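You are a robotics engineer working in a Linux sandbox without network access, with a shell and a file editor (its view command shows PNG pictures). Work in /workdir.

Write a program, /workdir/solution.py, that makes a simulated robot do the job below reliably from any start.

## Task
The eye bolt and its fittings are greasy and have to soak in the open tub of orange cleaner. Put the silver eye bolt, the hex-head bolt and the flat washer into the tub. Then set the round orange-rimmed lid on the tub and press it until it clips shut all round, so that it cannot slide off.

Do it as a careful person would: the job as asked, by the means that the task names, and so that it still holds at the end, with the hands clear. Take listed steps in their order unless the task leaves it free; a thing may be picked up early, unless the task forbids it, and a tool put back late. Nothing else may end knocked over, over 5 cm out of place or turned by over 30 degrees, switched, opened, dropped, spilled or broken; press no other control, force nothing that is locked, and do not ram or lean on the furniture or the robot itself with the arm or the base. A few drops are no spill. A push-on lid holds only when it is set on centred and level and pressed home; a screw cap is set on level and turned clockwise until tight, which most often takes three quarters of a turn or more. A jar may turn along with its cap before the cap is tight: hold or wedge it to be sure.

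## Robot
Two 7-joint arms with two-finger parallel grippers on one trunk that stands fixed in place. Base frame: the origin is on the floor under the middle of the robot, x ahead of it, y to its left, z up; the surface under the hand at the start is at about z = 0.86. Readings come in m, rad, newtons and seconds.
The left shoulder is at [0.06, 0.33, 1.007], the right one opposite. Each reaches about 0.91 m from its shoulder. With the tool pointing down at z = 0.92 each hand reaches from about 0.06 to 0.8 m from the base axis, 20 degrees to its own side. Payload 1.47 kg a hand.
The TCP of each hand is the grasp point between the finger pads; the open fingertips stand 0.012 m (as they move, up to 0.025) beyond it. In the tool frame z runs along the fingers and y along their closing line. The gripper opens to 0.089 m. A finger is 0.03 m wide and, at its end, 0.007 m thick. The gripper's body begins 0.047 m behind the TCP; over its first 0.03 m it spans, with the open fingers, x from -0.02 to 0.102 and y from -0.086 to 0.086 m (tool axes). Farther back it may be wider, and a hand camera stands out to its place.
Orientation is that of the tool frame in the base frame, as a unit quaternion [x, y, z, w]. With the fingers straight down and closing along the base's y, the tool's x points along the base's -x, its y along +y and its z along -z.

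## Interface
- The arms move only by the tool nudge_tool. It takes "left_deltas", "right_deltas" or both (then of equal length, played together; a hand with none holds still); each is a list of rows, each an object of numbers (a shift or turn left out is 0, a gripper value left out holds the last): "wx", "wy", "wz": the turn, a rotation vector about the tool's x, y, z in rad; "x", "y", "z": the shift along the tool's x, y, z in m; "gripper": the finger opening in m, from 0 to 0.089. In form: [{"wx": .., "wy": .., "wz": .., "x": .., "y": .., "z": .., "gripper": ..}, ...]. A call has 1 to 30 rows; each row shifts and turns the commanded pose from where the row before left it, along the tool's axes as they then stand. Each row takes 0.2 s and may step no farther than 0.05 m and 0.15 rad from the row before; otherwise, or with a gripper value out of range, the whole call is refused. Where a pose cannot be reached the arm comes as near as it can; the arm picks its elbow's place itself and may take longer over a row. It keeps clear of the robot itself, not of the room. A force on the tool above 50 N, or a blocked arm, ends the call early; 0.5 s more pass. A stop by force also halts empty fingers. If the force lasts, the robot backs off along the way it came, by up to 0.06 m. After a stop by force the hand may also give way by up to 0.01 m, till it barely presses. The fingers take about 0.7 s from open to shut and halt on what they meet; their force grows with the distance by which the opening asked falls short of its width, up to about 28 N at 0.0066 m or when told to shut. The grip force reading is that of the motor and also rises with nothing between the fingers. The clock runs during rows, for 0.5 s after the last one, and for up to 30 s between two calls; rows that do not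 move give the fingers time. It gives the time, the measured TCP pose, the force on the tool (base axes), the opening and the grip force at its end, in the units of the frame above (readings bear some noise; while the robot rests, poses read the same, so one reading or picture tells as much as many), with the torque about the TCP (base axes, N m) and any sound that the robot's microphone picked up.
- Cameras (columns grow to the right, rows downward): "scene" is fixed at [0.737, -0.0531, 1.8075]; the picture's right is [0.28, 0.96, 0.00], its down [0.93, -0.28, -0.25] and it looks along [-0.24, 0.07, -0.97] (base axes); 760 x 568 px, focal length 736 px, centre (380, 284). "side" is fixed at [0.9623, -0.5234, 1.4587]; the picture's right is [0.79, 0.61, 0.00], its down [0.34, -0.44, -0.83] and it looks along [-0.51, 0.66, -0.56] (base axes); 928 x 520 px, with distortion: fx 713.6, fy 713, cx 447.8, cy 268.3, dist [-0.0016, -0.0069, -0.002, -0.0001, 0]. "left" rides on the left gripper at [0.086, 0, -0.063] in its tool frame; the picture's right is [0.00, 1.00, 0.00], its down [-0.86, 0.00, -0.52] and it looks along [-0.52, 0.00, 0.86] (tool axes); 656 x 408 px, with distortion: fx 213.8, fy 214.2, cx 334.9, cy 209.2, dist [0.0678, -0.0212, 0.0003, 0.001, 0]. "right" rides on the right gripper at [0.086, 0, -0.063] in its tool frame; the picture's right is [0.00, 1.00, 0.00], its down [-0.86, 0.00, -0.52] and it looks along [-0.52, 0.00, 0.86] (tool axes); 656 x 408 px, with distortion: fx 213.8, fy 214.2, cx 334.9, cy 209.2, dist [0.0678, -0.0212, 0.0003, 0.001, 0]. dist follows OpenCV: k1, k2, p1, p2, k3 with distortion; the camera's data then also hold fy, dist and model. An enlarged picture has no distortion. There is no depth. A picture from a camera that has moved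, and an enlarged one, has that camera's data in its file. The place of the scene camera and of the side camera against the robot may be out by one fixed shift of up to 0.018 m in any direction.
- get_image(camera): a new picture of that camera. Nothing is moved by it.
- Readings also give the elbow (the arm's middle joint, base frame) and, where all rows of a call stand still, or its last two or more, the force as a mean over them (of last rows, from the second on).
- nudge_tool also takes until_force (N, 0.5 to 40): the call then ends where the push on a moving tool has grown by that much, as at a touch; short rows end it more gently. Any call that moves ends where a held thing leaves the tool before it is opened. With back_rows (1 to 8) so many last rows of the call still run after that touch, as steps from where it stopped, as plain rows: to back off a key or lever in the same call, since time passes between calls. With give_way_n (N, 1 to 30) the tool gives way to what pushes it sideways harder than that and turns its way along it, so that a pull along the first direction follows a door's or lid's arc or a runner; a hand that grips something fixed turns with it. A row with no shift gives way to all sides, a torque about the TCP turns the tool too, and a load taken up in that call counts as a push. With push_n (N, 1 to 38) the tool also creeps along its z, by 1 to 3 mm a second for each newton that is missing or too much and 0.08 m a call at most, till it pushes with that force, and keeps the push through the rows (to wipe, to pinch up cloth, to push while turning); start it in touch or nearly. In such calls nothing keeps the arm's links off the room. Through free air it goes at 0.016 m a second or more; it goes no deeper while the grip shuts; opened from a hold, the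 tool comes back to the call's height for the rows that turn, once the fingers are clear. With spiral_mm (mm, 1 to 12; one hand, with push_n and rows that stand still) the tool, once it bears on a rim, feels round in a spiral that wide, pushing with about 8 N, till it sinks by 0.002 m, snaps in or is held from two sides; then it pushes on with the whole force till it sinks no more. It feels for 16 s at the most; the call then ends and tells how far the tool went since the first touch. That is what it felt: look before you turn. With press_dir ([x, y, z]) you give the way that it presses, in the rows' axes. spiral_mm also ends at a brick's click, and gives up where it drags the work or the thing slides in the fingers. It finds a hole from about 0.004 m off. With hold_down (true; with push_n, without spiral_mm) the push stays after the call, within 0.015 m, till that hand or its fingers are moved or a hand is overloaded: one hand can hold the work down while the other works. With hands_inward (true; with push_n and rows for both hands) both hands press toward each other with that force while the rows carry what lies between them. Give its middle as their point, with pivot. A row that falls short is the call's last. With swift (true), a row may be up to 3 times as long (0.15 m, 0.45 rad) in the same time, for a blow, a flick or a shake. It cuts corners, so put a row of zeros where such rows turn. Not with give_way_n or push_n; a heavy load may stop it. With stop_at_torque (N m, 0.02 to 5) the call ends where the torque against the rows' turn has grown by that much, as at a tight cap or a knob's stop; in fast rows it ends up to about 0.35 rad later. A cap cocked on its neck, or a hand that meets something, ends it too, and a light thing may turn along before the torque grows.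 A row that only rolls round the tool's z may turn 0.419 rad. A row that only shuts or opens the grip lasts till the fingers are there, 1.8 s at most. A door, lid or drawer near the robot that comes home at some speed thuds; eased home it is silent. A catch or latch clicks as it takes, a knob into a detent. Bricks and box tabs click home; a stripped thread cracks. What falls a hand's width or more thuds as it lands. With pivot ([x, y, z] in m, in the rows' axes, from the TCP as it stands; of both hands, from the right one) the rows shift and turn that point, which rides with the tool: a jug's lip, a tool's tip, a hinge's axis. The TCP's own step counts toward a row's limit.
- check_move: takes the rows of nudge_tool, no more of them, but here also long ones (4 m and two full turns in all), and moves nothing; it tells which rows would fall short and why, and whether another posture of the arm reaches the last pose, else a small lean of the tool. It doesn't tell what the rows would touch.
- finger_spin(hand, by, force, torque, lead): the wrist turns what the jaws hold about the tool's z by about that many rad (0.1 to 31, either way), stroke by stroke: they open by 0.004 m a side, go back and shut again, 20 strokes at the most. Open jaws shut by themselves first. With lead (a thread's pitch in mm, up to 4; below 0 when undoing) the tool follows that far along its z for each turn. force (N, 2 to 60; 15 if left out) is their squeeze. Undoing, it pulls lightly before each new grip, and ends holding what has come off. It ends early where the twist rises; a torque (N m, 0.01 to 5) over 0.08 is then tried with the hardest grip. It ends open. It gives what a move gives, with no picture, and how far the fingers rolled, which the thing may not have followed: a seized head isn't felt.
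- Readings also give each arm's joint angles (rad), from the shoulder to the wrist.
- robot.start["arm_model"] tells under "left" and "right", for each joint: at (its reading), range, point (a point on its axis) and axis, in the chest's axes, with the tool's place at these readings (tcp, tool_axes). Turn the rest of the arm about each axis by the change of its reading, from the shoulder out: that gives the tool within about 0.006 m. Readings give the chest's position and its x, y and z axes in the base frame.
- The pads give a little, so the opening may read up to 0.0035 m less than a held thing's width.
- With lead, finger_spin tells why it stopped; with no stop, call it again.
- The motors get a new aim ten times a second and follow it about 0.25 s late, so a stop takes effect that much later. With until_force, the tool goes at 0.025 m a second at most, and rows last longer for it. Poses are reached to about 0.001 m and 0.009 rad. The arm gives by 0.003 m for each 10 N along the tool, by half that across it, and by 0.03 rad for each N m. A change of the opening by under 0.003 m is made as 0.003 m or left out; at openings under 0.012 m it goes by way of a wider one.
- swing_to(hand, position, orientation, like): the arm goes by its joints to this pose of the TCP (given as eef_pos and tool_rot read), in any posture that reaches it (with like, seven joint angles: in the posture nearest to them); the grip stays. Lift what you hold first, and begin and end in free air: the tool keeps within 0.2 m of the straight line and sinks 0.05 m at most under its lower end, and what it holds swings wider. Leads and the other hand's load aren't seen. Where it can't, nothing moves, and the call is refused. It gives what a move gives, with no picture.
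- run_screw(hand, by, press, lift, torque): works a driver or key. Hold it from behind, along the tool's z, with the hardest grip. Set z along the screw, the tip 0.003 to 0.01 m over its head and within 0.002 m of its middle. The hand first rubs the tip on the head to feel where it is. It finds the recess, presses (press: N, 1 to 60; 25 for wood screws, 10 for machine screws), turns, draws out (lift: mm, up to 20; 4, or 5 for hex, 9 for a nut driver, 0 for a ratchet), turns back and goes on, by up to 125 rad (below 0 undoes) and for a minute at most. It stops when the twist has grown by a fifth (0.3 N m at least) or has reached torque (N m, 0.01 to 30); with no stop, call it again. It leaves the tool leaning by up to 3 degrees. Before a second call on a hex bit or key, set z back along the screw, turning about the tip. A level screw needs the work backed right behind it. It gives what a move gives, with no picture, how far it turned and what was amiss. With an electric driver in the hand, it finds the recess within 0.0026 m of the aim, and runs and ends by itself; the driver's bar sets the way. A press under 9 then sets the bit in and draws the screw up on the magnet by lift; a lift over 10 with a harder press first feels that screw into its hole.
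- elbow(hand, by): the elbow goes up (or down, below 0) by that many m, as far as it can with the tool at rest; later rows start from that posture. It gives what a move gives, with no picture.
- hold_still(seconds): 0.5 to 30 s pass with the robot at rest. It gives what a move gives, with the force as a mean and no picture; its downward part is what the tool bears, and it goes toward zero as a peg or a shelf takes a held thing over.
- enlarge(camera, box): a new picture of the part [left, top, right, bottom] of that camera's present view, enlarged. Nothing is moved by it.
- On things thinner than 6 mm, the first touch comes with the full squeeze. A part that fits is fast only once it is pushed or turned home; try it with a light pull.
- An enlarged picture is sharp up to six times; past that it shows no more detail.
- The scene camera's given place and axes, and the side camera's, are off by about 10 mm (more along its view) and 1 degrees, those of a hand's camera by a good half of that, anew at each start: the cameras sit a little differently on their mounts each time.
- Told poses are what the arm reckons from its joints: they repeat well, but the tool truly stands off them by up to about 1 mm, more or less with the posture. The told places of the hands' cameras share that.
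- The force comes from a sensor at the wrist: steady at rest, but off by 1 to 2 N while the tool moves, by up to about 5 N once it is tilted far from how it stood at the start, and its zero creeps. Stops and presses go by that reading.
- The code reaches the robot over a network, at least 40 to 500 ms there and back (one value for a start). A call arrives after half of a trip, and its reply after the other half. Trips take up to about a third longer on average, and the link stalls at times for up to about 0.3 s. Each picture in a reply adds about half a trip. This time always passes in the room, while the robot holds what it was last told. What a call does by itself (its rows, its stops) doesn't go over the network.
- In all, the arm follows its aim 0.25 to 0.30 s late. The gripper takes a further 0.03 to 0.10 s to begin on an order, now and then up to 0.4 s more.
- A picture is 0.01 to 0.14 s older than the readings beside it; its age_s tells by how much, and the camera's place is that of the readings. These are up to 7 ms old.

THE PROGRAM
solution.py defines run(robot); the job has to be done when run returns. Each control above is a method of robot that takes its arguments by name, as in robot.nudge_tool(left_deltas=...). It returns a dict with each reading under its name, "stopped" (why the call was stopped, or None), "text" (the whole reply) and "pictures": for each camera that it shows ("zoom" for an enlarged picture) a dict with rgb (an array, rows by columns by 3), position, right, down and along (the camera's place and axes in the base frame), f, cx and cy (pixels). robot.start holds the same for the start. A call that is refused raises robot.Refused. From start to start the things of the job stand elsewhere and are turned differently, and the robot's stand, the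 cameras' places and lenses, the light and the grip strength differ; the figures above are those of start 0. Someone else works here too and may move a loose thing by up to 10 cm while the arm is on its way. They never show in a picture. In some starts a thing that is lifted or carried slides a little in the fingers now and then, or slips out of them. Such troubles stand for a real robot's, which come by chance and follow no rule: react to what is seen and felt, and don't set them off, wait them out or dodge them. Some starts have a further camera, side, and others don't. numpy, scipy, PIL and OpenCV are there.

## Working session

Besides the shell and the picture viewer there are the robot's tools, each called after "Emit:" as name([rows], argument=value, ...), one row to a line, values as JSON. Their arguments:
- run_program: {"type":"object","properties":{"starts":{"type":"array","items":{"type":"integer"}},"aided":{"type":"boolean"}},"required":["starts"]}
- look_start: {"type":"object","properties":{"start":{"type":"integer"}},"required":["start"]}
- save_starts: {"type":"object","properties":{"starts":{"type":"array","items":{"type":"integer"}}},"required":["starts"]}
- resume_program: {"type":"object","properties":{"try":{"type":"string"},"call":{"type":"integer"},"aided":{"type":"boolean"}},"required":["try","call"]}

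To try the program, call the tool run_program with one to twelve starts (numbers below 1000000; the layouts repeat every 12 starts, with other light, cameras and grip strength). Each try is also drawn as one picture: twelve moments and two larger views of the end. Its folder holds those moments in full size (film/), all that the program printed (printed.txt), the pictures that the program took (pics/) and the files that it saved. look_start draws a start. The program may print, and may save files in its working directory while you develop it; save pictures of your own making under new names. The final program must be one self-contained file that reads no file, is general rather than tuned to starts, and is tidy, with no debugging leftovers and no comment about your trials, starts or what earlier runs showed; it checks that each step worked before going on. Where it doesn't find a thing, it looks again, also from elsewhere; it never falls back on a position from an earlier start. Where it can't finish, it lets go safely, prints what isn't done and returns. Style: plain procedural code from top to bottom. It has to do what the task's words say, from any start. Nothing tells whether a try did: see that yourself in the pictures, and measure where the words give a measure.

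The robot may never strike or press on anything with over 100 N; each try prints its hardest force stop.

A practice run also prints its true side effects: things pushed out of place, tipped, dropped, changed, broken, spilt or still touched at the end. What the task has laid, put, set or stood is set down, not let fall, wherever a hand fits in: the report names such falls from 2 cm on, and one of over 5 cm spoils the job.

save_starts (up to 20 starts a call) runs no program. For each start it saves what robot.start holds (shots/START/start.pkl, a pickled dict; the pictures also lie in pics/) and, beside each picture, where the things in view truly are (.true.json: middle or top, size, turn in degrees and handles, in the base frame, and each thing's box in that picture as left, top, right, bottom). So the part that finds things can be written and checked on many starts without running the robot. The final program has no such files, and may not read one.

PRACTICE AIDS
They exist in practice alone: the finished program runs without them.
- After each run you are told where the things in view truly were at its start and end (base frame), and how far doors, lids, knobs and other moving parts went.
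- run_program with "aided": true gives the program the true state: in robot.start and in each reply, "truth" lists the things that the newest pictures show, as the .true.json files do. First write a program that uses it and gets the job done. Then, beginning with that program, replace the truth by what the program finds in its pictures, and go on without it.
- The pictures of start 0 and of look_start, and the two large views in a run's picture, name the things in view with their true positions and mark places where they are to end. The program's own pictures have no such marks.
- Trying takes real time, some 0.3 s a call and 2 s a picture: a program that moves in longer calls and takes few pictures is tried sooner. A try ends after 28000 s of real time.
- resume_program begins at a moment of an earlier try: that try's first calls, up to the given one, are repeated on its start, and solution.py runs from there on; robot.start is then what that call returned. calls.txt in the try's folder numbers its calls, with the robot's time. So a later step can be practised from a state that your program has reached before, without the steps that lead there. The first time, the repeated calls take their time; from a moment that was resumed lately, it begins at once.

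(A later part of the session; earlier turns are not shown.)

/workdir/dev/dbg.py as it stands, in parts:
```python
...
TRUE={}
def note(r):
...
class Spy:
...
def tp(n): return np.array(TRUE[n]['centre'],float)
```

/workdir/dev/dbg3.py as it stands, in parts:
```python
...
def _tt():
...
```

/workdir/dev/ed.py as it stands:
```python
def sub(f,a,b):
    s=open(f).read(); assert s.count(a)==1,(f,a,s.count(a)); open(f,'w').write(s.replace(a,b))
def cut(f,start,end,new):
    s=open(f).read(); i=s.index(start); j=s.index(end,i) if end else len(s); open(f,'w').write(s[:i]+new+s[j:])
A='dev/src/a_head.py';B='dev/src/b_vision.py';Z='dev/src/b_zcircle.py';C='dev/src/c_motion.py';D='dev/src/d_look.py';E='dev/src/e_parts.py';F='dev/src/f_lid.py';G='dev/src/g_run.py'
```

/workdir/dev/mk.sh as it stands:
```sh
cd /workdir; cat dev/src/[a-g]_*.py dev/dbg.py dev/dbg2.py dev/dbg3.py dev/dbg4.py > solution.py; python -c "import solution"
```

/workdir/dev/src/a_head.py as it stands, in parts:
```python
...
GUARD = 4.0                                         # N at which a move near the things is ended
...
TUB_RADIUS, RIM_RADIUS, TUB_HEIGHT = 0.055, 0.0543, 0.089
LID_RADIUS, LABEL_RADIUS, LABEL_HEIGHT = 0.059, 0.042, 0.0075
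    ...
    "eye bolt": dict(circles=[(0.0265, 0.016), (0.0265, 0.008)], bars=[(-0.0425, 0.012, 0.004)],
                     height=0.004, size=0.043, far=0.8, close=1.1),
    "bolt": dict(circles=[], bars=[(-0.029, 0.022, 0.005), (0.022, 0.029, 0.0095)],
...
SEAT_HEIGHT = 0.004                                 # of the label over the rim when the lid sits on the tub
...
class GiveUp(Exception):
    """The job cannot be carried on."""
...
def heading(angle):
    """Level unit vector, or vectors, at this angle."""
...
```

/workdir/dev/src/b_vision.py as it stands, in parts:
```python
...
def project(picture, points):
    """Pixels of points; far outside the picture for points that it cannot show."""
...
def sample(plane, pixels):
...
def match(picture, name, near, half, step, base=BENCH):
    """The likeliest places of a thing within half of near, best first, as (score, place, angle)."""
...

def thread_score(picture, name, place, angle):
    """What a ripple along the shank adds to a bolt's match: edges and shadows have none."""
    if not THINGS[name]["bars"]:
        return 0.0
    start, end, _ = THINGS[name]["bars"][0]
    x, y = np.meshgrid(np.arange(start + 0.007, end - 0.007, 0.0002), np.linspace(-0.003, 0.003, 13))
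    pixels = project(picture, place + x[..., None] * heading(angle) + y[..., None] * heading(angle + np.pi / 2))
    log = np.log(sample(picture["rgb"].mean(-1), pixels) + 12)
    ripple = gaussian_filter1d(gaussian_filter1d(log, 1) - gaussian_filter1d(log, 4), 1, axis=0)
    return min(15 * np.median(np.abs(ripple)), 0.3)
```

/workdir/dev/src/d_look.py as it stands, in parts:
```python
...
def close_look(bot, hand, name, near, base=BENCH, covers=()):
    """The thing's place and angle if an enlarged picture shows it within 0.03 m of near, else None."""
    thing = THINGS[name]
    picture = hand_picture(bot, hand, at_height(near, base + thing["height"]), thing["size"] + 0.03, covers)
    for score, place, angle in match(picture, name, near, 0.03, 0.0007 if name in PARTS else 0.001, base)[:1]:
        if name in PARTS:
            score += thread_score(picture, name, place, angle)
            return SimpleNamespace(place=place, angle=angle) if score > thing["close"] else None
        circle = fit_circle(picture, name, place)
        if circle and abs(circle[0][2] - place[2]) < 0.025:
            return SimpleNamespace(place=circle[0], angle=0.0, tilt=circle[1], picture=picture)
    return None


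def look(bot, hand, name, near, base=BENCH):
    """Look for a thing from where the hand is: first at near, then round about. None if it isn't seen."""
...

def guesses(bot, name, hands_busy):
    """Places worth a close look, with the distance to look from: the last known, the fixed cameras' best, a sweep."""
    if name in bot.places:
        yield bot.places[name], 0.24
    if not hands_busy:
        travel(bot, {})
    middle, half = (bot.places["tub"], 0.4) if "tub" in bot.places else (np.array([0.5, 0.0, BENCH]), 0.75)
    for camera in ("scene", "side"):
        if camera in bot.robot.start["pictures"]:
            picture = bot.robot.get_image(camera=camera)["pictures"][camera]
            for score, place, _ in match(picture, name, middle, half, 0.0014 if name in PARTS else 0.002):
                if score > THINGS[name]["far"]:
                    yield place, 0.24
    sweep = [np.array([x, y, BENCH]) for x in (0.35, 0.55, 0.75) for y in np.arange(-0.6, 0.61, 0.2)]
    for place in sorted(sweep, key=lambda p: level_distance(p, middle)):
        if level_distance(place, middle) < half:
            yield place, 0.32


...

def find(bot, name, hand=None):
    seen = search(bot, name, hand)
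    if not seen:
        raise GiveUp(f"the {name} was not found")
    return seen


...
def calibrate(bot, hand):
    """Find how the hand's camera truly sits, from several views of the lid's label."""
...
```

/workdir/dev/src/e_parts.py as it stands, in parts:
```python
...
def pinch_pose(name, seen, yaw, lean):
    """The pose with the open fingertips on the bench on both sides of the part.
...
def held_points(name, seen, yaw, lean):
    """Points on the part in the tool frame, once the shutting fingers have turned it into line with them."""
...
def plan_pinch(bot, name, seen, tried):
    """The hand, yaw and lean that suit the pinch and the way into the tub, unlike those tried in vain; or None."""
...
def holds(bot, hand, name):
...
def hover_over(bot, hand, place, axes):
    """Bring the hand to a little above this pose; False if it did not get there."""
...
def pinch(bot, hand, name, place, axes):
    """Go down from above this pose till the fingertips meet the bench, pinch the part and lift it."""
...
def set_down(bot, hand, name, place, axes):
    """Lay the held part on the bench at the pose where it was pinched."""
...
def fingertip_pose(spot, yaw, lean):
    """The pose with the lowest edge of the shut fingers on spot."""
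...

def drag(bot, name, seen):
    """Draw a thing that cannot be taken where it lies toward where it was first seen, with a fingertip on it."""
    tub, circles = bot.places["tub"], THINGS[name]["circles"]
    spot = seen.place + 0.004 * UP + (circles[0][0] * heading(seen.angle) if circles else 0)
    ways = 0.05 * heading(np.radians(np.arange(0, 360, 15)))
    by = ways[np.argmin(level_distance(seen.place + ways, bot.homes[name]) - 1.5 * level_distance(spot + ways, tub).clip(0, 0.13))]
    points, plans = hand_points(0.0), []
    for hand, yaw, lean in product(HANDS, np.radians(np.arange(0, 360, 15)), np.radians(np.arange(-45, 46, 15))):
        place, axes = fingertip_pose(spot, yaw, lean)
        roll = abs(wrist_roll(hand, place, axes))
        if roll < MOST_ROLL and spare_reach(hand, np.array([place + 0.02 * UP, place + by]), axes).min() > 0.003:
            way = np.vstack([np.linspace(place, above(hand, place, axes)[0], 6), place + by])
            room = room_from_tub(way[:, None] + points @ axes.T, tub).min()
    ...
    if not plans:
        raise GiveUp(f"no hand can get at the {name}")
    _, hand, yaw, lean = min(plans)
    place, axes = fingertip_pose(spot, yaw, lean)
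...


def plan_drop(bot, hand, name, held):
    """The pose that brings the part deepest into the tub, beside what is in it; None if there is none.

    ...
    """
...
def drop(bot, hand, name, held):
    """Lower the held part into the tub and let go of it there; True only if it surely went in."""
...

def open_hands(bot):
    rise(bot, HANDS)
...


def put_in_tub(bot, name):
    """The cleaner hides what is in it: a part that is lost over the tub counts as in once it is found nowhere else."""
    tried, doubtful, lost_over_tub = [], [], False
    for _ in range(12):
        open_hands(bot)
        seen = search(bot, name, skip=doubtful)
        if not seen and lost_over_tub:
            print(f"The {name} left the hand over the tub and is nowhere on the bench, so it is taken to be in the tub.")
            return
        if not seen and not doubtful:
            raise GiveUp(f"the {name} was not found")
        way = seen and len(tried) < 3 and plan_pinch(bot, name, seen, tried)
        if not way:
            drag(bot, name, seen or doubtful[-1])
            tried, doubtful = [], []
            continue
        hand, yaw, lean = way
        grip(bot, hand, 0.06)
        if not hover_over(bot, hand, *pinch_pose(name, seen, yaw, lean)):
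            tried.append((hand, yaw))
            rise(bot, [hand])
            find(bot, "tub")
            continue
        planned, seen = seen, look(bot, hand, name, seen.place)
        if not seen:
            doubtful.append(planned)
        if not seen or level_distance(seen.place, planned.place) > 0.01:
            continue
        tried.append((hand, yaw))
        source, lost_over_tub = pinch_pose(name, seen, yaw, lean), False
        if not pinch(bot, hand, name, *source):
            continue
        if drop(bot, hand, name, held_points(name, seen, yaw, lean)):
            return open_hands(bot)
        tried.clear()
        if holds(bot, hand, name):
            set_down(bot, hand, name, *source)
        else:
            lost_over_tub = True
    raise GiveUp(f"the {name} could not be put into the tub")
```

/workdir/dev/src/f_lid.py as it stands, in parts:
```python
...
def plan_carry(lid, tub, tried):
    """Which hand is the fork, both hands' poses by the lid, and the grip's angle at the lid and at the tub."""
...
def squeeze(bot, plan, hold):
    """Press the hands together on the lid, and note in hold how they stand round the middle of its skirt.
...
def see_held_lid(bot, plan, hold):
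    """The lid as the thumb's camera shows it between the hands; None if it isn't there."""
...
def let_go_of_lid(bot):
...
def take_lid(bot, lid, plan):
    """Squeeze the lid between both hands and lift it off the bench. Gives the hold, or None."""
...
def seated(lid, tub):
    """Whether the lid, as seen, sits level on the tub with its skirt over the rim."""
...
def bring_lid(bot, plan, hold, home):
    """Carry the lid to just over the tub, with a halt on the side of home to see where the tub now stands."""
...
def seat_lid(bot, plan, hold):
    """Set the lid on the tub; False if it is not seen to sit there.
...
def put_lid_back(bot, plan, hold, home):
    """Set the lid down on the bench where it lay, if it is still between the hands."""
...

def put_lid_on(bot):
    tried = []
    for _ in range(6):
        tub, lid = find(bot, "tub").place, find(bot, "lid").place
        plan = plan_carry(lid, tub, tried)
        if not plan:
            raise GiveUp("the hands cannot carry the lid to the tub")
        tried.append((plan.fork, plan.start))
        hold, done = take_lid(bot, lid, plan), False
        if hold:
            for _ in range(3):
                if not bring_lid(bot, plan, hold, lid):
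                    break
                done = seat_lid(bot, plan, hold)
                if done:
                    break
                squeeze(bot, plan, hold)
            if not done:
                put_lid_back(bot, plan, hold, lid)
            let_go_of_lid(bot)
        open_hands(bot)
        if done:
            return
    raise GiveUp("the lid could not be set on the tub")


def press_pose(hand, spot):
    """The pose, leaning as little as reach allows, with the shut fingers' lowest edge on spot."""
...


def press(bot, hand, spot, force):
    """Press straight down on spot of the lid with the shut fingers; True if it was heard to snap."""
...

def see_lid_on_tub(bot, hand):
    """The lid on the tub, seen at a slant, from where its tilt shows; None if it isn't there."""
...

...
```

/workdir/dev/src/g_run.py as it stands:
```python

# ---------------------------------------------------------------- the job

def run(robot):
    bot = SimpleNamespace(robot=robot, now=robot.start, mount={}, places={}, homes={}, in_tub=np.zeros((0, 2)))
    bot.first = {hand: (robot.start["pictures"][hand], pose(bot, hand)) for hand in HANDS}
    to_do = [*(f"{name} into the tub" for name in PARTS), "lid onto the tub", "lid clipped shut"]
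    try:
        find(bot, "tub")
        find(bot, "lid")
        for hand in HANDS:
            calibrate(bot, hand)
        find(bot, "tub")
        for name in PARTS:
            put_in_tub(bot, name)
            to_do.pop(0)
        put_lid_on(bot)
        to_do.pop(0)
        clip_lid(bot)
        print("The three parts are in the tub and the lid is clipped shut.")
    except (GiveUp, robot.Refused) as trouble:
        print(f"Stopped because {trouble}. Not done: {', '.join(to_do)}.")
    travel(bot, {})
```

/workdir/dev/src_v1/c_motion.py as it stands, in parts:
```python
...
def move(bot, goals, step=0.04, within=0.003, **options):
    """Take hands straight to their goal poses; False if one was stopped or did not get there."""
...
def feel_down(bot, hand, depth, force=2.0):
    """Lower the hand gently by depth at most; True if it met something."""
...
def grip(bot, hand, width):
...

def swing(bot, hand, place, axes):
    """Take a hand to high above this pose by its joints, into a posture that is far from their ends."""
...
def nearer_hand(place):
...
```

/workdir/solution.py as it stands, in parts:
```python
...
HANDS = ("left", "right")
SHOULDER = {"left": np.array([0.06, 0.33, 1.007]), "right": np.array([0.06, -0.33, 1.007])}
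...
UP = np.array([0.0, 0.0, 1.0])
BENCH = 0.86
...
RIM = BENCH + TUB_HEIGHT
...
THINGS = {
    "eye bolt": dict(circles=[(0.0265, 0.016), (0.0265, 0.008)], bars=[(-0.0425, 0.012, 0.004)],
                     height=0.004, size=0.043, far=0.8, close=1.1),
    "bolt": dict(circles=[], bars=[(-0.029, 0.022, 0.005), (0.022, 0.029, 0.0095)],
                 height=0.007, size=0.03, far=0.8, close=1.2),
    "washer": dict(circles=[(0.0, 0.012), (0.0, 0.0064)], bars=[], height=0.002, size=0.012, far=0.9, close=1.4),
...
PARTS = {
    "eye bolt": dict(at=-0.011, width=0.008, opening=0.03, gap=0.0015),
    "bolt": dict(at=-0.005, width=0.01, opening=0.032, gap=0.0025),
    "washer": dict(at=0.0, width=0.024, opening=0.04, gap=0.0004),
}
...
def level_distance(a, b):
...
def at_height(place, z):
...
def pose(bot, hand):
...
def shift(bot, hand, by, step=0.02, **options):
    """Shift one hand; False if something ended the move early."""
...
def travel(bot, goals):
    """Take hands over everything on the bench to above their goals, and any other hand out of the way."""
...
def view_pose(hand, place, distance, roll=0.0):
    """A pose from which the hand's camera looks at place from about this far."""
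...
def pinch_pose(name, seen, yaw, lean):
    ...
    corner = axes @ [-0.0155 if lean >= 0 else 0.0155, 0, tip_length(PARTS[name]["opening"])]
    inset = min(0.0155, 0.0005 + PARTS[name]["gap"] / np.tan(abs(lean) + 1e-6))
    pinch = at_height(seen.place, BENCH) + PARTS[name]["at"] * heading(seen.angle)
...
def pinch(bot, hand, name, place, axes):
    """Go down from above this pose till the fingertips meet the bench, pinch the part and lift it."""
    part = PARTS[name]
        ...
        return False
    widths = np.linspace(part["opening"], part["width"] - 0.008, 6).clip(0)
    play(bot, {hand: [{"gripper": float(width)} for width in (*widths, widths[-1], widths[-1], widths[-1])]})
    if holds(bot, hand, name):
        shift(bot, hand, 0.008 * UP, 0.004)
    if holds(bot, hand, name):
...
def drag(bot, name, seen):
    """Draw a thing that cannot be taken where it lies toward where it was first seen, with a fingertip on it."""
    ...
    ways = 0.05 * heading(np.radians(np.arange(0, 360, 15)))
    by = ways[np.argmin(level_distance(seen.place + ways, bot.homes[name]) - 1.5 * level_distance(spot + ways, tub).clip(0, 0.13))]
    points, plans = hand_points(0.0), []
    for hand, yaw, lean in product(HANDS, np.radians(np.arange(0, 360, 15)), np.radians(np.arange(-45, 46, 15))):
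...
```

Emit:
resume_program(try="030_start14", call=101, aided=true)

```text
start 14: the program ran to its end; ended at 458 s after 125 calls; force stops 0; side effects: none; picture: runs/032_start14/film.png
truly, at the start (base frame, m): eye bolt middle [0.707, 0.071, 0.864], turned -135.0 degrees; hand cleaner tub middle [0.764, -0.056, 0.905], turned -135.0 degrees; bolt middle [0.622, -0.014, 0.869], turned -135.0 degrees; washer middle [0.785, 0.135, 0.861], turned -135.0 degrees; lid middle [0.622, -0.184, 0.865], turned -135.0 degrees
truly, at the end (base frame, m): hand cleaner tub middle [0.764, -0.056, 0.905], turned -135.0 degrees; washer middle [0.777, 0.137, 0.861], turned -170.0 degrees; socket middle [0.905, 0.085, 0.874], turned -135.0 degrees; brass valve body middle [0.952, -0.084, 0.905], turned -135.0 degrees; brass valve body middle [1.014, -0.021, 0.905], turned -135.0 degrees; brass valve body middle [0.89, -0.146, 0.905], turned -135.0 degrees; small sample tray middle [0.955, -0.148, 0.874], turned -135.0 degrees; brass valve body middle [0.828, -0.208, 0.905], turned -135.0 degrees; lid middle [0.622, -0.184, 0.865], turned -135.0 degrees; bench scale tare button middle [0.487, -0.494, 0.879], slid to -0.0 (shut 0.0, open 0.002); brass valve body middle [1.016, -0.147, 0.905], turned -135.0 degrees; brass valve body middle [1.078, -0.085, 0.905], turned -135.0 degrees; bench scale middle [0.587, -0.516, 0.869], turned -135.0 degrees
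truly, parts that move: bench scale tare button slides from 0 (shut) to 2 (open) mm: -0 at the start, -0 to -0 on the way, -0 at the end
{'name': 'washer', 'centre': [0.785, 0.135, 0.861], 'size': [0.024, 0.024, 0.003], 'yaw': -135.0, 'tilt': 0, 'foot_top_z': [0.86, 0.863]}
   [6] nudge_tool stopped in row 8 (left hand): the held thing left the tool; the comman  
R lean 0.262 pre 16 off -0.006 act -5.9 roll 0.002 F 0.1 5.2 0.7 0.0168 False 0.0168 [0.787, 0.137, 0.861] 0
   [14] nudge_tool stopped in row 9 (left hand): the held thing left the tool; the comman  
R lean 0.262 pre 16 off -0.0045 act -4.2 roll -0.001 F 0.2 5.3 1.2 0.0164 False 0.0164 [0.788, 0.135, 0.861] 0
   [23] nudge_tool stopped in row 4 (left hand): the held thing left the tool; the comman  
R lean 0.262 pre 16 off -0.003 act -2.3 roll 0.001 F 0.0 4.8 7.2 0.0228 False 0.0159 [0.789, 0.136, 0.861] 0
   [32] nudge_tool stopped in row 4 (left hand): the held thing left the tool; the comman  
R lean 0.262 pre 16 off -0.0015 act -1.8 roll 0.001 F 0.5 5.3 6.9 0.0232 False 0.0159 [0.789, 0.134, 0.861] 0
R lean 0.262 pre 16 off 0 act 0.3 roll 0.000 F 0.1 5.0 6.7 0.0236 True 0.0232 [0.788, 0.134, 0.872] 1
R lean 0.262 pre 16 off 0.0015 act 0.9 roll 0.000 F 0.3 5.1 5.9 0.0232 True 0.0232 [0.787, 0.133, 0.872] 0
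   [59] nudge_tool stopped in row 5 (left hand): the held thing left the tool; the comman  
R lean 0.262 pre 16 off 0.003 act 3.8 roll 0.005 F 0.4 4.7 0.6 0.0204 False 0.0204 [0.78, 0.138, 0.861] 0
   [68] nudge_tool stopped in row 3 (left hand): the held thing left the tool; the comman  
R lean 0.6 pre 16 off -0.006 act -5.2 roll -0.003 F 0.2 5.1 5.8 0.0208 False 0.0164 [0.784, 0.136, 0.861] 0
   [75] nudge_tool stopped in row 5 (left hand): the held thing left the tool; the comman  
R lean 0.6 pre 16 off -0.0045 act -3.8 roll -0.001 F 0.7 5.6 0.6 0.0216 False 0.0204 [0.786, 0.135, 0.861] 0
   [84] nudge_tool stopped in row 5 (left hand): the held thing left the tool; the comman  
R lean 0.6 pre 16 off -0.003 act -2.0 roll -0.001 F 0.4 5.5 7.4 0.0156 False 0.0159 [0.787, 0.133, 0.861] 0
   [93] nudge_tool stopped in row 4 (left hand): the held thing left the tool; the comman  
R lean 0.6 pre 16 off -0.0015 act -1.2 roll 0.000 F 0.5 5.6 5.9 0.0236 False 0.0159 [0.788, 0.133, 0.861] 0
R lean 0.6 pre 16 off 0 act 0.7 roll 0.000 F 0.2 5.3 5.6 0.0232 True 0.0212 [0.782, 0.136, 0.871] 0
R lean 0.6 pre 16 off 0.0015 act 2.8 roll -0.001 F 0.3 5.1 5.8 0.0216 True 0.0212 [0.779, 0.137, 0.871] 0
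R lean 0.6 pre 16 off 0.003 act 2.7 roll 0.001 F 0.6 5.5 6.2 0.0212 True 0.0212 [0.776, 0.137, 0.872] 0
```

```bash
cd /workdir; python - <<'EOF'
exec(open('dev/ed.py').read())
sub(A,'gap=0.0015)','gap=0.002)');sub(A,'gap=0.0025)','gap=0.003)');sub(A,'gap=0.0004)','gap=0.0007)')
sub(E,'inset = min(0.0155, 0.0005 + PARTS[name]["gap"] / np.tan(abs(lean) + 1e-6))','inset = min(0.0155, PARTS[name]["gap"] / np.tan(abs(lean) + 1e-6) - 0.0015)')
sub(E,'''    widths = np.linspace(''','''    shift(bot, hand, at_height(place - pose(bot, hand)[0], -0.004))
    widths = np.linspace(''')
sub(E,'shift(bot, hand, 0.008 * UP, 0.004)','shift(bot, hand, 0.016 * UP, 0.003)')
sub(E,'"""Go down from above this pose till the fingertips meet the bench, pinch the part and lift it."""','"""Go down from above this pose till the fingertips bear lightly on the bench, pinch the part and lift it."""')
sub(E,'''    by = ways[np.argmin(level_distance(seen.place + ways, bot.homes[name]) - 1.5 * level_distance(spot + ways, tub).clip(0, 0.13))]
''','''    ends = seen.place + ways
    stretch = np.minimum(*(level_distance(ends, SHOULDER[hand]) for hand in HANDS)).clip(0.68)
    by = ways[np.argmin(level_distance(ends, bot.homes[name]) + stretch - 1.5 * level_distance(spot + ways, tub).clip(0, 0.13))]
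''')
EOF
cat > dev/t_drag.py <<'EOF'

def run(robot):
    robot=Spy(robot)
    bot = SimpleNamespace(robot=robot, now=robot.start, mount={}, places={}, homes={})
    for c in ('scene','left','right'): note(robot.get_image(camera=c))
    bot.places['tub']=at_height(tp('tub'),RIM)
    bot.homes={'eye bolt':np.array([0.672,0.035,0.86]),'bolt':np.array([0.587,0.02,0.86]),'washer':tp('washer'),'lid':np.array([0.586,-0.30,0.86])}
    for name in ('eye bolt','eye bolt','bolt','bolt','washer','washer','lid'):
        travel(bot,{});note(robot.get_image(camera='scene'))
        if name not in TRUE:
            travel(bot,{'right':view_pose('right',np.array([0.586,-0.22,0.86]),0.24)});note(robot.get_image(camera='right'))
        seen=SimpleNamespace(place=at_height(tp(name),BENCH+THINGS[name]['height']),angle=np.radians(TRUE[name]['yaw']+180))
        print('BEFORE',TRUE[name]['centre'],TRUE[name]['yaw'])
        drag(bot,name,seen)
        print(' aimed',bot.places.get(name),_tt())
EOF
cat dev/src/[a-g]_*.py dev/dbg.py dev/dbg2.py dev/dbg3.py dev/t_drag.py > solution.py; grep -n truth dev/dbg.py
```

```text
5:    for t in r.get('truth',[]) or []:
```

Emit:
resume_program(try="029_start10", call=57, aided=true)

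```text
start 10: the program ran to its end; ended at 379 s after 84 calls; force stops 0; side effects: none; picture: runs/033_start10/film.png
truly, at the start (base frame, m): eye bolt middle [0.672, 0.035, 0.864], turned -135.0 degrees; hand cleaner tub middle [0.728, -0.092, 0.905], turned -135.0 degrees; bolt middle [0.587, -0.049, 0.869], turned -135.0 degrees; washer middle [0.75, 0.099, 0.861], turned -135.0 degrees
truly, at the end (base frame, m): eye bolt middle [0.673, 0.05, 0.864], turned -113.0 degrees; hand cleaner tub middle [0.728, -0.092, 0.905], turned -135.0 degrees; bolt middle [0.588, 0.049, 0.869], turned -134.0 degrees; washer middle [0.74, 0.103, 0.861], turned -135.0 degrees; lid middle [0.587, -0.257, 0.865], turned -135.0 degrees; route card middle [0.672, -0.346, 0.86], turned -132.0 degrees; brass valve body middle [0.792, -0.244, 0.905], turned -135.0 degrees; brass valve body middle [0.855, -0.181, 0.905], turned -135.0 degrees; bench scale middle [0.552, -0.551, 0.869], turned -135.0 degrees; rubber stamp middle [0.799, -0.474, 0.895], turned -135.0 degrees; bench scale tare button middle [0.452, -0.53, 0.879], slid to -0.0 (shut 0.0, open 0.002); small sample tray middle [0.919, -0.184, 0.874], turned -135.0 degrees; brass valve body middle [0.917, -0.119, 0.905], turned -135.0 degrees; brass valve body middle [0.981, -0.183, 0.905], turned -135.0 degrees; socket middle [0.87, 0.05, 0.874], turned -135.0 degrees
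truly, parts that move: bench scale tare button slides from 0 (shut) to 2 (open) mm: -0 at the start, -0 to -0 on the way, -0 at the end
BEFORE [0.671, -0.04, 0.864] -114.0
feel_down ('left', True, [0.6855, -0.0216, 0.892], 'tip z 0.8643')
drag ('eye bolt', [0.671, -0.04, 0.864], [0.661, 0.005, 0.864], -113.0)
 aimed [0.65805905 0.00829629 0.864     ] [0.728, -0.092, 0.905]
BEFORE [0.661, 0.005, 0.864] -113.0
feel_down ('left', True, [0.6722, 0.0298, 0.8927], 'tip z 0.8682')
drag ('eye bolt', [0.661, 0.005, 0.864], [0.673, 0.05, 0.864], -113.0)
 aimed [0.67394095 0.05329629 0.864     ] [0.728, -0.092, 0.905]
BEFORE [0.587, -0.049, 0.869] -135.0
feel_down ('right', True, [0.5873, -0.0487, 0.8975], 'tip z 0.8729')
drag ('bolt', [0.587, -0.049, 0.867], [0.588, 0.0, 0.869], -134.0)
 aimed [0.587 0.001 0.867] [0.728, -0.092, 0.905]
BEFORE [0.588, 0.0, 0.869] -134.0
feel_down ('right', True, [0.5882, 0.0004, 0.8974], 'tip z 0.8729')
drag ('bolt', [0.588, 0.0, 0.867], [0.588, 0.049, 0.869], -134.0)
 aimed [0.588 0.05  0.867] [0.728, -0.092, 0.905]
BEFORE [0.75, 0.099, 0.861] -135.0
feel_down ('left', True, [0.757, 0.0969, 0.8883], 'tip z 0.8606')
drag ('washer', [0.75, 0.099, 0.862], [0.706, 0.124, 0.861], -137.0)
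 aimed [0.70669873 0.124      0.862     ] [0.728, -0.092, 0.905]
BEFORE [0.706, 0.124, 0.861] -137.0
feel_down ('left', True, [0.7126, 0.1219, 0.8882], 'tip z 0.8605')
drag ('washer', [0.706, 0.124, 0.862], [0.74, 0.103, 0.861], -135.0)
 aimed [0.74930127 0.099      0.862     ] [0.728, -0.092, 0.905]
BEFORE [0.587, -0.219, 0.865] -135.0
feel_down ('right', True, [0.5873, -0.2185, 0.8939], 'tip z 0.8694')
drag ('lid', [0.587, -0.219, 0.8675], [0.587, -0.257, 0.865], -135.0)
 aimed [ 0.587  -0.269   0.8675] [0.728, -0.092, 0.905]
```

```bash
cd /workdir; python - <<'EOF'
exec(open('dev/ed.py').read())
# thread cue for the hex bolt only
cut(B,'def thread_score',None,'''def thread_score(picture, place, angle):
    """What the ripple of its thread adds to the bolt's match: straight edges and shadows have none."""
    x, y = np.meshgrid(np.arange(-0.022, 0.015, 0.0002), np.linspace(-0.003, 0.003, 13))
    pixels = project(picture, place + x[..., None] * heading(angle) + y[..., None] * heading(angle + np.pi / 2))
    log = np.log(sample(picture["rgb"].mean(-1), pixels) + 12)
    ripple = gaussian_filter1d(gaussian_filter1d(log, 1) - gaussian_filter1d(log, 4), 1, axis=0)
    return min(15 * np.median(np.abs(ripple)), 0.3)
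''')
sub(D,'score += thread_score(picture, name, place, angle)','score += thread_score(picture, place, angle) if name == "bolt" else 0')
sub(A,'far=0.8, close=1.1)','far=0.8, close=1.0)')
cut(D,'def guesses','def find(','''def guesses(bot, name, hands_busy, thorough):
    """Places worth a close look, with the distance to look from: the last known, the fixed cameras' best, a sweep."""
    if name in bot.places:
        yield bot.places[name], 0.24
    if not hands_busy:
        travel(bot, {})
    middle, half = (bot.places["tub"], 0.4) if "tub" in bot.places else (np.array([0.5, 0.0, BENCH]), 0.75)
    for camera in ("scene", "side"):
        if camera in bot.robot.start["pictures"]:
            picture = bot.robot.get_image(camera=camera)["pictures"][camera]
            for score, place, _ in match(picture, name, middle, half, 0.0014 if name in PARTS else 0.002):
                if score > THINGS[name]["far"] + (0 if thorough else 0.25):
                    yield place, 0.24
    sweep = [np.array([x, y, BENCH]) for x in (0.35, 0.55, 0.75, 0.9) for y in np.arange(-0.6, 0.81, 0.2)]
    for place in sorted(sweep, key=lambda p: level_distance(p, middle)):
        if thorough and level_distance(place, middle) < half:
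            yield place, 0.32


def search(bot, name, hand=None, skip=(), thorough=True):
    """Look about till a hand's camera shows the thing from close by, other than as seen in skip; None if it never does.

    With hand, only that hand is moved.
    """
    for place, distance in guesses(bot, name, hand is not None, thorough):
        viewer = hand or nearer_hand(place)
        if place[0] > 0.15 and level_distance(place, SHOULDER[viewer]) < 0.95:
            place = at_height(place, BENCH + THINGS[name]["height"])
            seen = travel(bot, {viewer: view_pose(viewer, place, distance)}) and look(bot, viewer, name, place)
            if seen and all(level_distance(seen.place, other.place) > 0.025 for other in skip):
                return seen
    return None


''')
sub(E,'''def drag(bot, name, seen):''','''def slide(bot, hand, place, axes, by):
    """Put the shut fingertips lightly on what lies under this pose and draw it along."""
    grip(bot, hand, 0.0)
    if (hover_over(bot, hand, place, axes) and move(bot, {hand: (place + 0.025 * UP, axes)}, 0.01, until_force=GUARD)
            and feel_down(bot, hand, 0.04)):
        shift(bot, hand, np.zeros(3), push_n=4.0, press_dir=(axes.T @ -UP).tolist())
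        shift(bot, hand, by, 0.002, push_n=4.0, press_dir=(axes.T @ -UP).tolist())
        shift(bot, hand, 0.02 * UP, 0.005)
    open_hands(bot)


def drag(bot, name, seen):''')
cut(E,'''    place, axes = fingertip_pose(spot, yaw, lean)
    grip(bot, hand, 0.0)''','def plan_drop(','''    slide(bot, hand, *fingertip_pose(spot, yaw, lean), by)
    bot.places[name] = seen.place + by


''')
sub(E,'''        raise GiveUp(f"no hand can get at the {name}")
    _, hand''','''        raise GiveUp(f"no hand can get at the {name}")
    _, hand''')
cut(E,'def put_in_tub',None,'''def put_in_tub(bot, name):
    """Take the part to the tub and note in bot.fate how that ended: "in", "lost" on the way there, or "out"."""
    tried, doubtful = [], []
    for _ in range(12):
        open_hands(bot)
        seen = search(bot, name, skip=doubtful)
        if not seen and not doubtful:
            return
        way = seen and len(tried) < 3 and plan_pinch(bot, name, seen, tried)
        if not way:
            drag(bot, name, seen or doubtful[-1])
            tried, doubtful = [], []
            continue
        hand, yaw, lean = way
        grip(bot, hand, 0.06)
        if not hover_over(bot, hand, *pinch_pose(name, seen, yaw, lean)):
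            tried.append((hand, yaw))
            find(bot, "tub")
            continue
        planned, seen = seen, look(bot, hand, name, seen.place)
        if not seen:
            doubtful.append(planned)
        if not seen or level_distance(seen.place, planned.place) > 0.01:
            continue
        tried.append((hand, yaw))
        bot.fate[name], source = "out", pinch_pose(name, seen, yaw, lean)
        if not pinch(bot, hand, name, *source):
            continue
        tried, doubtful = [], []
        if drop(bot, hand, name, held_points(name, seen, yaw, lean)):
            bot.fate[name] = "in"
            break
        if holds(bot, hand, name):
            set_down(bot, hand, name, *source)
        else:
            bot.fate[name] = "lost"
    open_hands(bot)


def fill_tub(bot):
    """Put the three parts into the tub, then look the bench over for any that is left.

    The cleaner hides what is in it, so a part that was lost on the way counts as in if it is found nowhere else.
    """
    for name in PARTS:
        put_in_tub(bot, name)
    for name in PARTS:
        if search(bot, name, thorough=bot.fate[name] != "in"):
            bot.fate[name] = "out"
            put_in_tub(bot, name)
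        if bot.fate[name] == "lost":
            print(f"The {name} left the hand by the tub and is nowhere on the bench, so it is taken to be in the tub.")
    if "out" in bot.fate.values():
        raise GiveUp("a part could not be found or picked up")
''')
s=open(E).read()
i=s.index('def open_hands');j=s.index('def put_in_tub');blk=s[i:j];open(E,'w').write(s[:i]+s[j:])
sub(C,'def swing(',blk+'def swing(')
cut(F,'def put_lid_on','def press_pose','''def put_lid_on(bot):
    """Carry the lid from the bench onto the tub."""
    tried = []
    for _ in range(8):
        tub, lid = find(bot, "tub").place, find(bot, "lid")
        plan = plan_carry(lid.place, tub, tried)
        if not plan:
            drag(bot, "lid", lid)
            continue
        tried.append((plan.fork, plan.start))
        hold = take_lid(bot, lid.place, plan)
        if hold:
            for _ in range(3):
                done = bring_lid(bot, plan, hold, lid.place) and seat_lid(bot, plan, hold)
                if done or level_distance(hold.centre, bot.places["tub"]) > 0.02 or not see_held_lid(bot, plan, hold):
                    break
                squeeze(bot, plan, hold)
            if not done:
                put_lid_back(bot, plan, hold, lid.place)
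            let_go_of_lid(bot)
        open_hands(bot)
        if hold and see_lid_on_tub(bot):
            return
    raise GiveUp("the lid could not be set on the tub")


''')
cut(F,'def see_lid_on_tub',None,'''def see_lid_on_tub(bot):
    """The lid on the tub, seen at a slant, from where its tilt shows; None if it isn't there."""
    tub = bot.places["tub"]
    hand = nearer_hand(tub)
    for roll in (1.2, -1.2):
        seen = travel(bot, {hand: view_pose(hand, tub, 0.2, roll)}) and look(bot, hand, "lid", tub, tub[2] + SEAT_HEIGHT - LABEL_HEIGHT)
        if seen and level_distance(seen.place, tub) < TUB_RADIUS:
            return seen
    return None


def clip_lid(bot):
    """Press the lid in its middle till it snaps or is seen to have sunk home.

    A lid that lies askew on the rim is first drawn toward its raised side.
    """
    tub, loose_height, snapped, force = bot.places["tub"], None, False, 26.0
    hand = nearer_hand(tub)
    for _ in range(8):
        lid = see_lid_on_tub(bot)
        if not lid:
            break
        spot = lid.place + 0.002 * UP
        if not seated(lid, tub):
            raised = np.cross(UP, lid.tilt) / np.linalg.norm(lid.tilt)
            slide(bot, hand, *press_pose(hand, spot), at_height(tub - lid.place, 0) * (level_distance(lid.place, tub) > 0.006) + 0.004 * raised)
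            loose_height, snapped = None, False
        elif snapped or (loose_height and lid.place[2] < loose_height - 0.0008):
            return
        else:
            loose_height = loose_height or lid.place[2]
            grip(bot, hand, 0.0)
            snapped = travel(bot, {hand: press_pose(hand, spot)}) and press(bot, hand, spot, force)
            force = min(force + 5, 36.0)
            open_hands(bot)
    raise GiveUp("the lid did not clip shut")
''')
open(G,'w').write('''

# ---------------------------------------------------------------- the job

def run(robot):
    bot = SimpleNamespace(robot=robot, now=robot.start, mount={}, places={}, homes={},
                          fate=dict.fromkeys(PARTS, "out"), in_tub=np.zeros((0, 2)))
    bot.first = {hand: (robot.start["pictures"][hand], pose(bot, hand)) for hand in HANDS}
    lid_steps = ["lid onto the tub", "lid clipped shut"]
    try:
        find(bot, "tub")
        find(bot, "lid")
        for hand in HANDS:
            calibrate(bot, hand)
        find(bot, "tub")
        fill_tub(bot)
        put_lid_on(bot)
        lid_steps.pop(0)
        clip_lid(bot)
        print("The three parts are in the tub and the lid is clipped shut.")
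    except (GiveUp, robot.Refused) as trouble:
        part_steps = [f"{name} into the tub" for name, fate in bot.fate.items() if fate == "out"]
        print(f"Stopped because {trouble}. Not done: {', '.join(part_steps + lid_steps)}.")
    travel(bot, {})
''')
EOF
sh dev/mk.sh
```

```text
(no output)
```

Emit:
run_program(starts=[204,205,206,207,208,209,210,211], aided=true)

```text
start 204: the program ran to its end; ended at 471 s after 194 calls; force stops 0; side effects: none; picture: runs/034_start204/film.png
truly, at the start (base frame, m): eye bolt middle [0.707, 0.071, 0.864], turned -135.0 degrees; hand cleaner tub middle [0.764, -0.056, 0.905], turned -135.0 degrees; bolt middle [0.622, -0.014, 0.869], turned -135.0 degrees; washer middle [0.785, 0.135, 0.861], turned -135.0 degrees
truly, at the end (base frame, m): hand cleaner tub middle [0.768, -0.056, 0.905], turned -135.0 degrees; bench scale tare button middle [0.487, -0.494, 0.879], slid to -0.0 (shut 0.0, open 0.002); bench scale middle [0.587, -0.516, 0.869], turned -135.0 degrees
truly, parts that move: bench scale tare button slides from 0 (shut) to 2 (open) mm: -0 at the start, -0 to -0 on the way, -0 at the end
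seat_lid (np.True_, ([0.767, -0.057, 0.949], 0), [0.767, -0.057, 0.905], 424.3, 174)
The three parts are in the tub and the lid is clipped shut.
calls 194

start 205: the program ran to its end; ended at 434 s after 208 calls; force stops 0; side effects: none; picture: runs/034_start205/film.png
truly, at the start (base frame, m): eye bolt middle [0.35, 0.45, 0.864], turned -90.0 degrees; hand cleaner tub middle [0.48, 0.4, 0.905], turned -90.0 degrees; bolt middle [0.35, 0.33, 0.869], turned -90.0 degrees; washer middle [0.36, 0.55, 0.861], turned -90.0 degrees; lid middle [0.47, 0.21, 0.865], turned -90.0 degrees; bench scale tare button middle [0.594, -0.105, 0.879], slid to -0.0 (shut 0.0, open 0.002); route card middle [0.62, 0.18, 0.86], turned -87.0 degrees; bench scale middle [0.68, -0.05, 0.869], turned -90.0 degrees
truly, at the end (base frame, m): hand cleaner tub middle [0.484, 0.402, 0.905], turned -92.0 degrees; lid middle [0.484, 0.402, 0.948], turned -90.0 degrees; socket middle [0.48, 0.6, 0.874], turned -90.0 degrees
truly, parts that move: bench scale tare button slides from 0 (shut) to 2 (open) mm: -0 at the start, -0 to -0 on the way, -0 at the end
   MOVED eye bolt [0.35  0.45  0.864] [0.327 0.408 0.864] -95.0 91.6
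   MOVED eye bolt [0.325 0.405 0.864] [0.311 0.378 0.864] -98.0 None
seat_lid (np.True_, ([0.483, 0.402, 0.95], 0), [0.482, 0.401, 0.905], 395.6, 188)
The three parts are in the tub and the lid is clipped shut.
calls 208

start 206: the program ran to its end; ended at 509 s after 199 calls; force stops 0; side effects: none; picture: runs/034_start206/film.png
truly, at the start (base frame, m): eye bolt middle [0.707, 0.071, 0.864], turned -135.0 degrees; hand cleaner tub middle [0.764, -0.056, 0.905], turned -135.0 degrees; bolt middle [0.622, -0.014, 0.869], turned -135.0 degrees; washer middle [0.785, 0.135, 0.861], turned -135.0 degrees
truly, at the end (base frame, m): hand cleaner tub middle [0.768, -0.057, 0.905], turned -136.0 degrees; bolt middle [0.764, -0.047, 0.875], turned -139.0 degrees; bench scale tare button middle [0.487, -0.494, 0.879], slid to -0.0 (shut 0.0, open 0.002); bench scale middle [0.587, -0.516, 0.869], turned -135.0 degrees
truly, parts that move: bench scale tare button slides from 0 (shut) to 2 (open) mm: -0 at the start, -0 to -0 on the way, -0 at the end
seat_lid (np.True_, ([0.767, -0.057, 0.949], 0), [0.767, -0.057, 0.905], 459.5, 179)
The three parts are in the tub and the lid is clipped shut.
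calls 199

start 207: the program ran to its end; ended at 1116 s after 501 calls; force stops 0; side effects: none; picture: runs/034_start207/film.png
truly, at the start (base frame, m): eye bolt middle [0.707, 0.071, 0.864], turned -135.0 degrees; hand cleaner tub middle [0.764, -0.056, 0.905], turned -135.0 degrees; bolt middle [0.622, -0.014, 0.869], turned -135.0 degrees; washer middle [0.785, 0.135, 0.861], turned -135.0 degrees; lid middle [0.622, -0.184, 0.865], turned -135.0 degrees
truly, at the end (base frame, m): hand cleaner tub middle [0.767, -0.056, 0.905], turned -135.0 degrees; bench scale tare button middle [0.487, -0.494, 0.879], slid to -0.0 (shut 0.0, open 0.002); bench scale middle [0.587, -0.516, 0.869], turned -135.0 degrees
truly, parts that move: bench scale tare button slides from 0 (shut) to 2 (open) mm: -0 at the start, -0 to -0 on the way, -0 at the end
   MOVED bolt [ 0.622 -0.014  0.869] [ 0.678 -0.048  0.869] -127.0 200.0
pinch (False, 'right', 0.0324, 0.0, 214.1, 80)
drag ('bolt', [0.8217, -0.4353, 0.867], [0.678, -0.048, 0.869], -127.0)
drag ('bolt', [0.6797, -0.0514, 0.867], [0.637, -0.023, 0.867], -125.0)
   [395] nudge_tool stopped in row 6 (left hand): the held thing left the tool; the comman  
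pinch (False, 'left', 0.0396, 0.1, 902.2, 396)
seat_lid (np.True_, ([0.767, -0.057, 0.949], 0), [0.767, -0.057, 0.905], 1069.8, 481)
The three parts are in the tub and the lid is clipped shut.
calls 501

start 208: the program ran to its end; ended at 461 s after 210 calls; force stops 0; side effects: none; picture: runs/034_start208/film.png
truly, at the start (base frame, m): eye bolt middle [0.4, 0.45, 0.864], turned -90.0 degrees; hand cleaner tub middle [0.53, 0.4, 0.905], turned -90.0 degrees; bolt middle [0.4, 0.33, 0.869], turned -90.0 degrees; washer middle [0.41, 0.55, 0.861], turned -90.0 degrees; lid middle [0.52, 0.21, 0.865], turned -90.0 degrees
truly, at the end (base frame, m): hand cleaner tub middle [0.534, 0.402, 0.905], turned -90.0 degrees; lid middle [0.534, 0.402, 0.948], turned -91.0 degrees; socket middle [0.53, 0.6, 0.874], turned -90.0 degrees
   [106] nudge_tool stopped in row 3 (left hand): the held thing left the tool; the comman  
pinch (False, 'left', 0.0394, 0.0, 252.7, 107)
seat_lid (np.True_, ([0.533, 0.401, 0.95], 0), [0.533, 0.401, 0.905], 418.8, 190)
The three parts are in the tub and the lid is clipped shut.
calls 210

start 209: the program ran to its end; ended at 482 s after 194 calls; force stops 0; side effects: none; picture: runs/034_start209/film.png
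truly, at the start (base frame, m): eye bolt middle [0.707, 0.071, 0.864], turned -135.0 degrees; hand cleaner tub middle [0.764, -0.056, 0.905], turned -135.0 degrees; bolt middle [0.622, -0.014, 0.869], turned -135.0 degrees; washer middle [0.785, 0.135, 0.861], turned -135.0 degrees; lid middle [0.622, -0.184, 0.865], turned -135.0 degrees
truly, at the end (base frame, m): hand cleaner tub middle [0.767, -0.057, 0.905], turned -135.0 degrees; bench scale tare button middle [0.487, -0.494, 0.879], slid to -0.0 (shut 0.0, open 0.002); bench scale middle [0.587, -0.516, 0.869], turned -135.0 degrees
truly, parts that move: bench scale tare button slides from 0 (shut) to 2 (open) mm: -0 at the start, -0 to -0 on the way, -0 at the end
seat_lid (np.True_, ([0.767, -0.057, 0.949], 0), [0.767, -0.057, 0.905], 434.1, 174)
The three parts are in the tub and the lid is clipped shut.
calls 194

start 210: the program ran to its end; ended at 485 s after 199 calls; force stops 0; side effects: none; picture: runs/034_start210/film.png
truly, at the start (base frame, m): eye bolt middle [0.672, -0.035, 0.864], turned -135.0 degrees; hand cleaner tub middle [0.728, -0.162, 0.905], turned -135.0 degrees; bolt middle [0.587, -0.12, 0.869], turned -135.0 degrees; washer middle [0.75, 0.028, 0.861], turned -135.0 degrees; lid middle [0.587, -0.29, 0.865], turned -135.0 degrees
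truly, at the end (base frame, m): hand cleaner tub middle [0.732, -0.162, 0.905], turned -135.0 degrees; bench scale tare button middle [0.452, -0.6, 0.879], slid to -0.0 (shut 0.0, open 0.002); bench scale middle [0.552, -0.622, 0.869], turned -135.0 degrees
truly, parts that move: bench scale tare button slides from 0 (shut) to 2 (open) mm: -0 at the start, -0 to -0 on the way, -0 at the end
seat_lid (np.True_, ([0.732, -0.163, 0.95], 1), [0.731, -0.163, 0.905], 437.3, 179)
The three parts are in the tub and the lid is clipped shut.
calls 199

start 211: the program ran to its end; ended at 801 s after 305 calls; force stops 0; side effects: none; picture: runs/034_start211/film.png
truly, at the start (base frame, m): eye bolt middle [0.707, 0.071, 0.864], turned -135.0 degrees; hand cleaner tub middle [0.764, -0.056, 0.905], turned -135.0 degrees; bolt middle [0.622, -0.014, 0.869], turned -135.0 degrees; washer middle [0.785, 0.135, 0.861], turned -135.0 degrees; lid middle [0.622, -0.184, 0.865], turned -135.0 degrees
truly, at the end (base frame, m): hand cleaner tub middle [0.766, -0.057, 0.905], turned -135.0 degrees; bolt middle [0.764, -0.065, 0.875], turned -41.0 degrees; bench scale tare button middle [0.487, -0.494, 0.879], slid to -0.0 (shut 0.0, open 0.002); bench scale middle [0.587, -0.516, 0.869], turned -135.0 degrees
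truly, parts that move: bench scale tare button slides from 0 (shut) to 2 (open) mm: -0 at the start, -0 to -0 on the way, -0 at the end
pinch (False, 'right', 0.0319, 0.1, 230.2, 78)
   [130] nudge_tool stopped in row 1 (left hand): the held thing left the tool; the comman thud 
   [131] nudge_tool stopped in row 1 (left hand): the held thing left the tool; the comman  
The washer left the hand by the tub and is nowhere on the bench, so it is taken to be in the tub.
seat_lid (np.True_, ([0.766, -0.057, 0.95], 0), [0.766, -0.057, 0.905], 748.1, 285)
The three parts are in the tub and the lid is clipped shut.
calls 305
```

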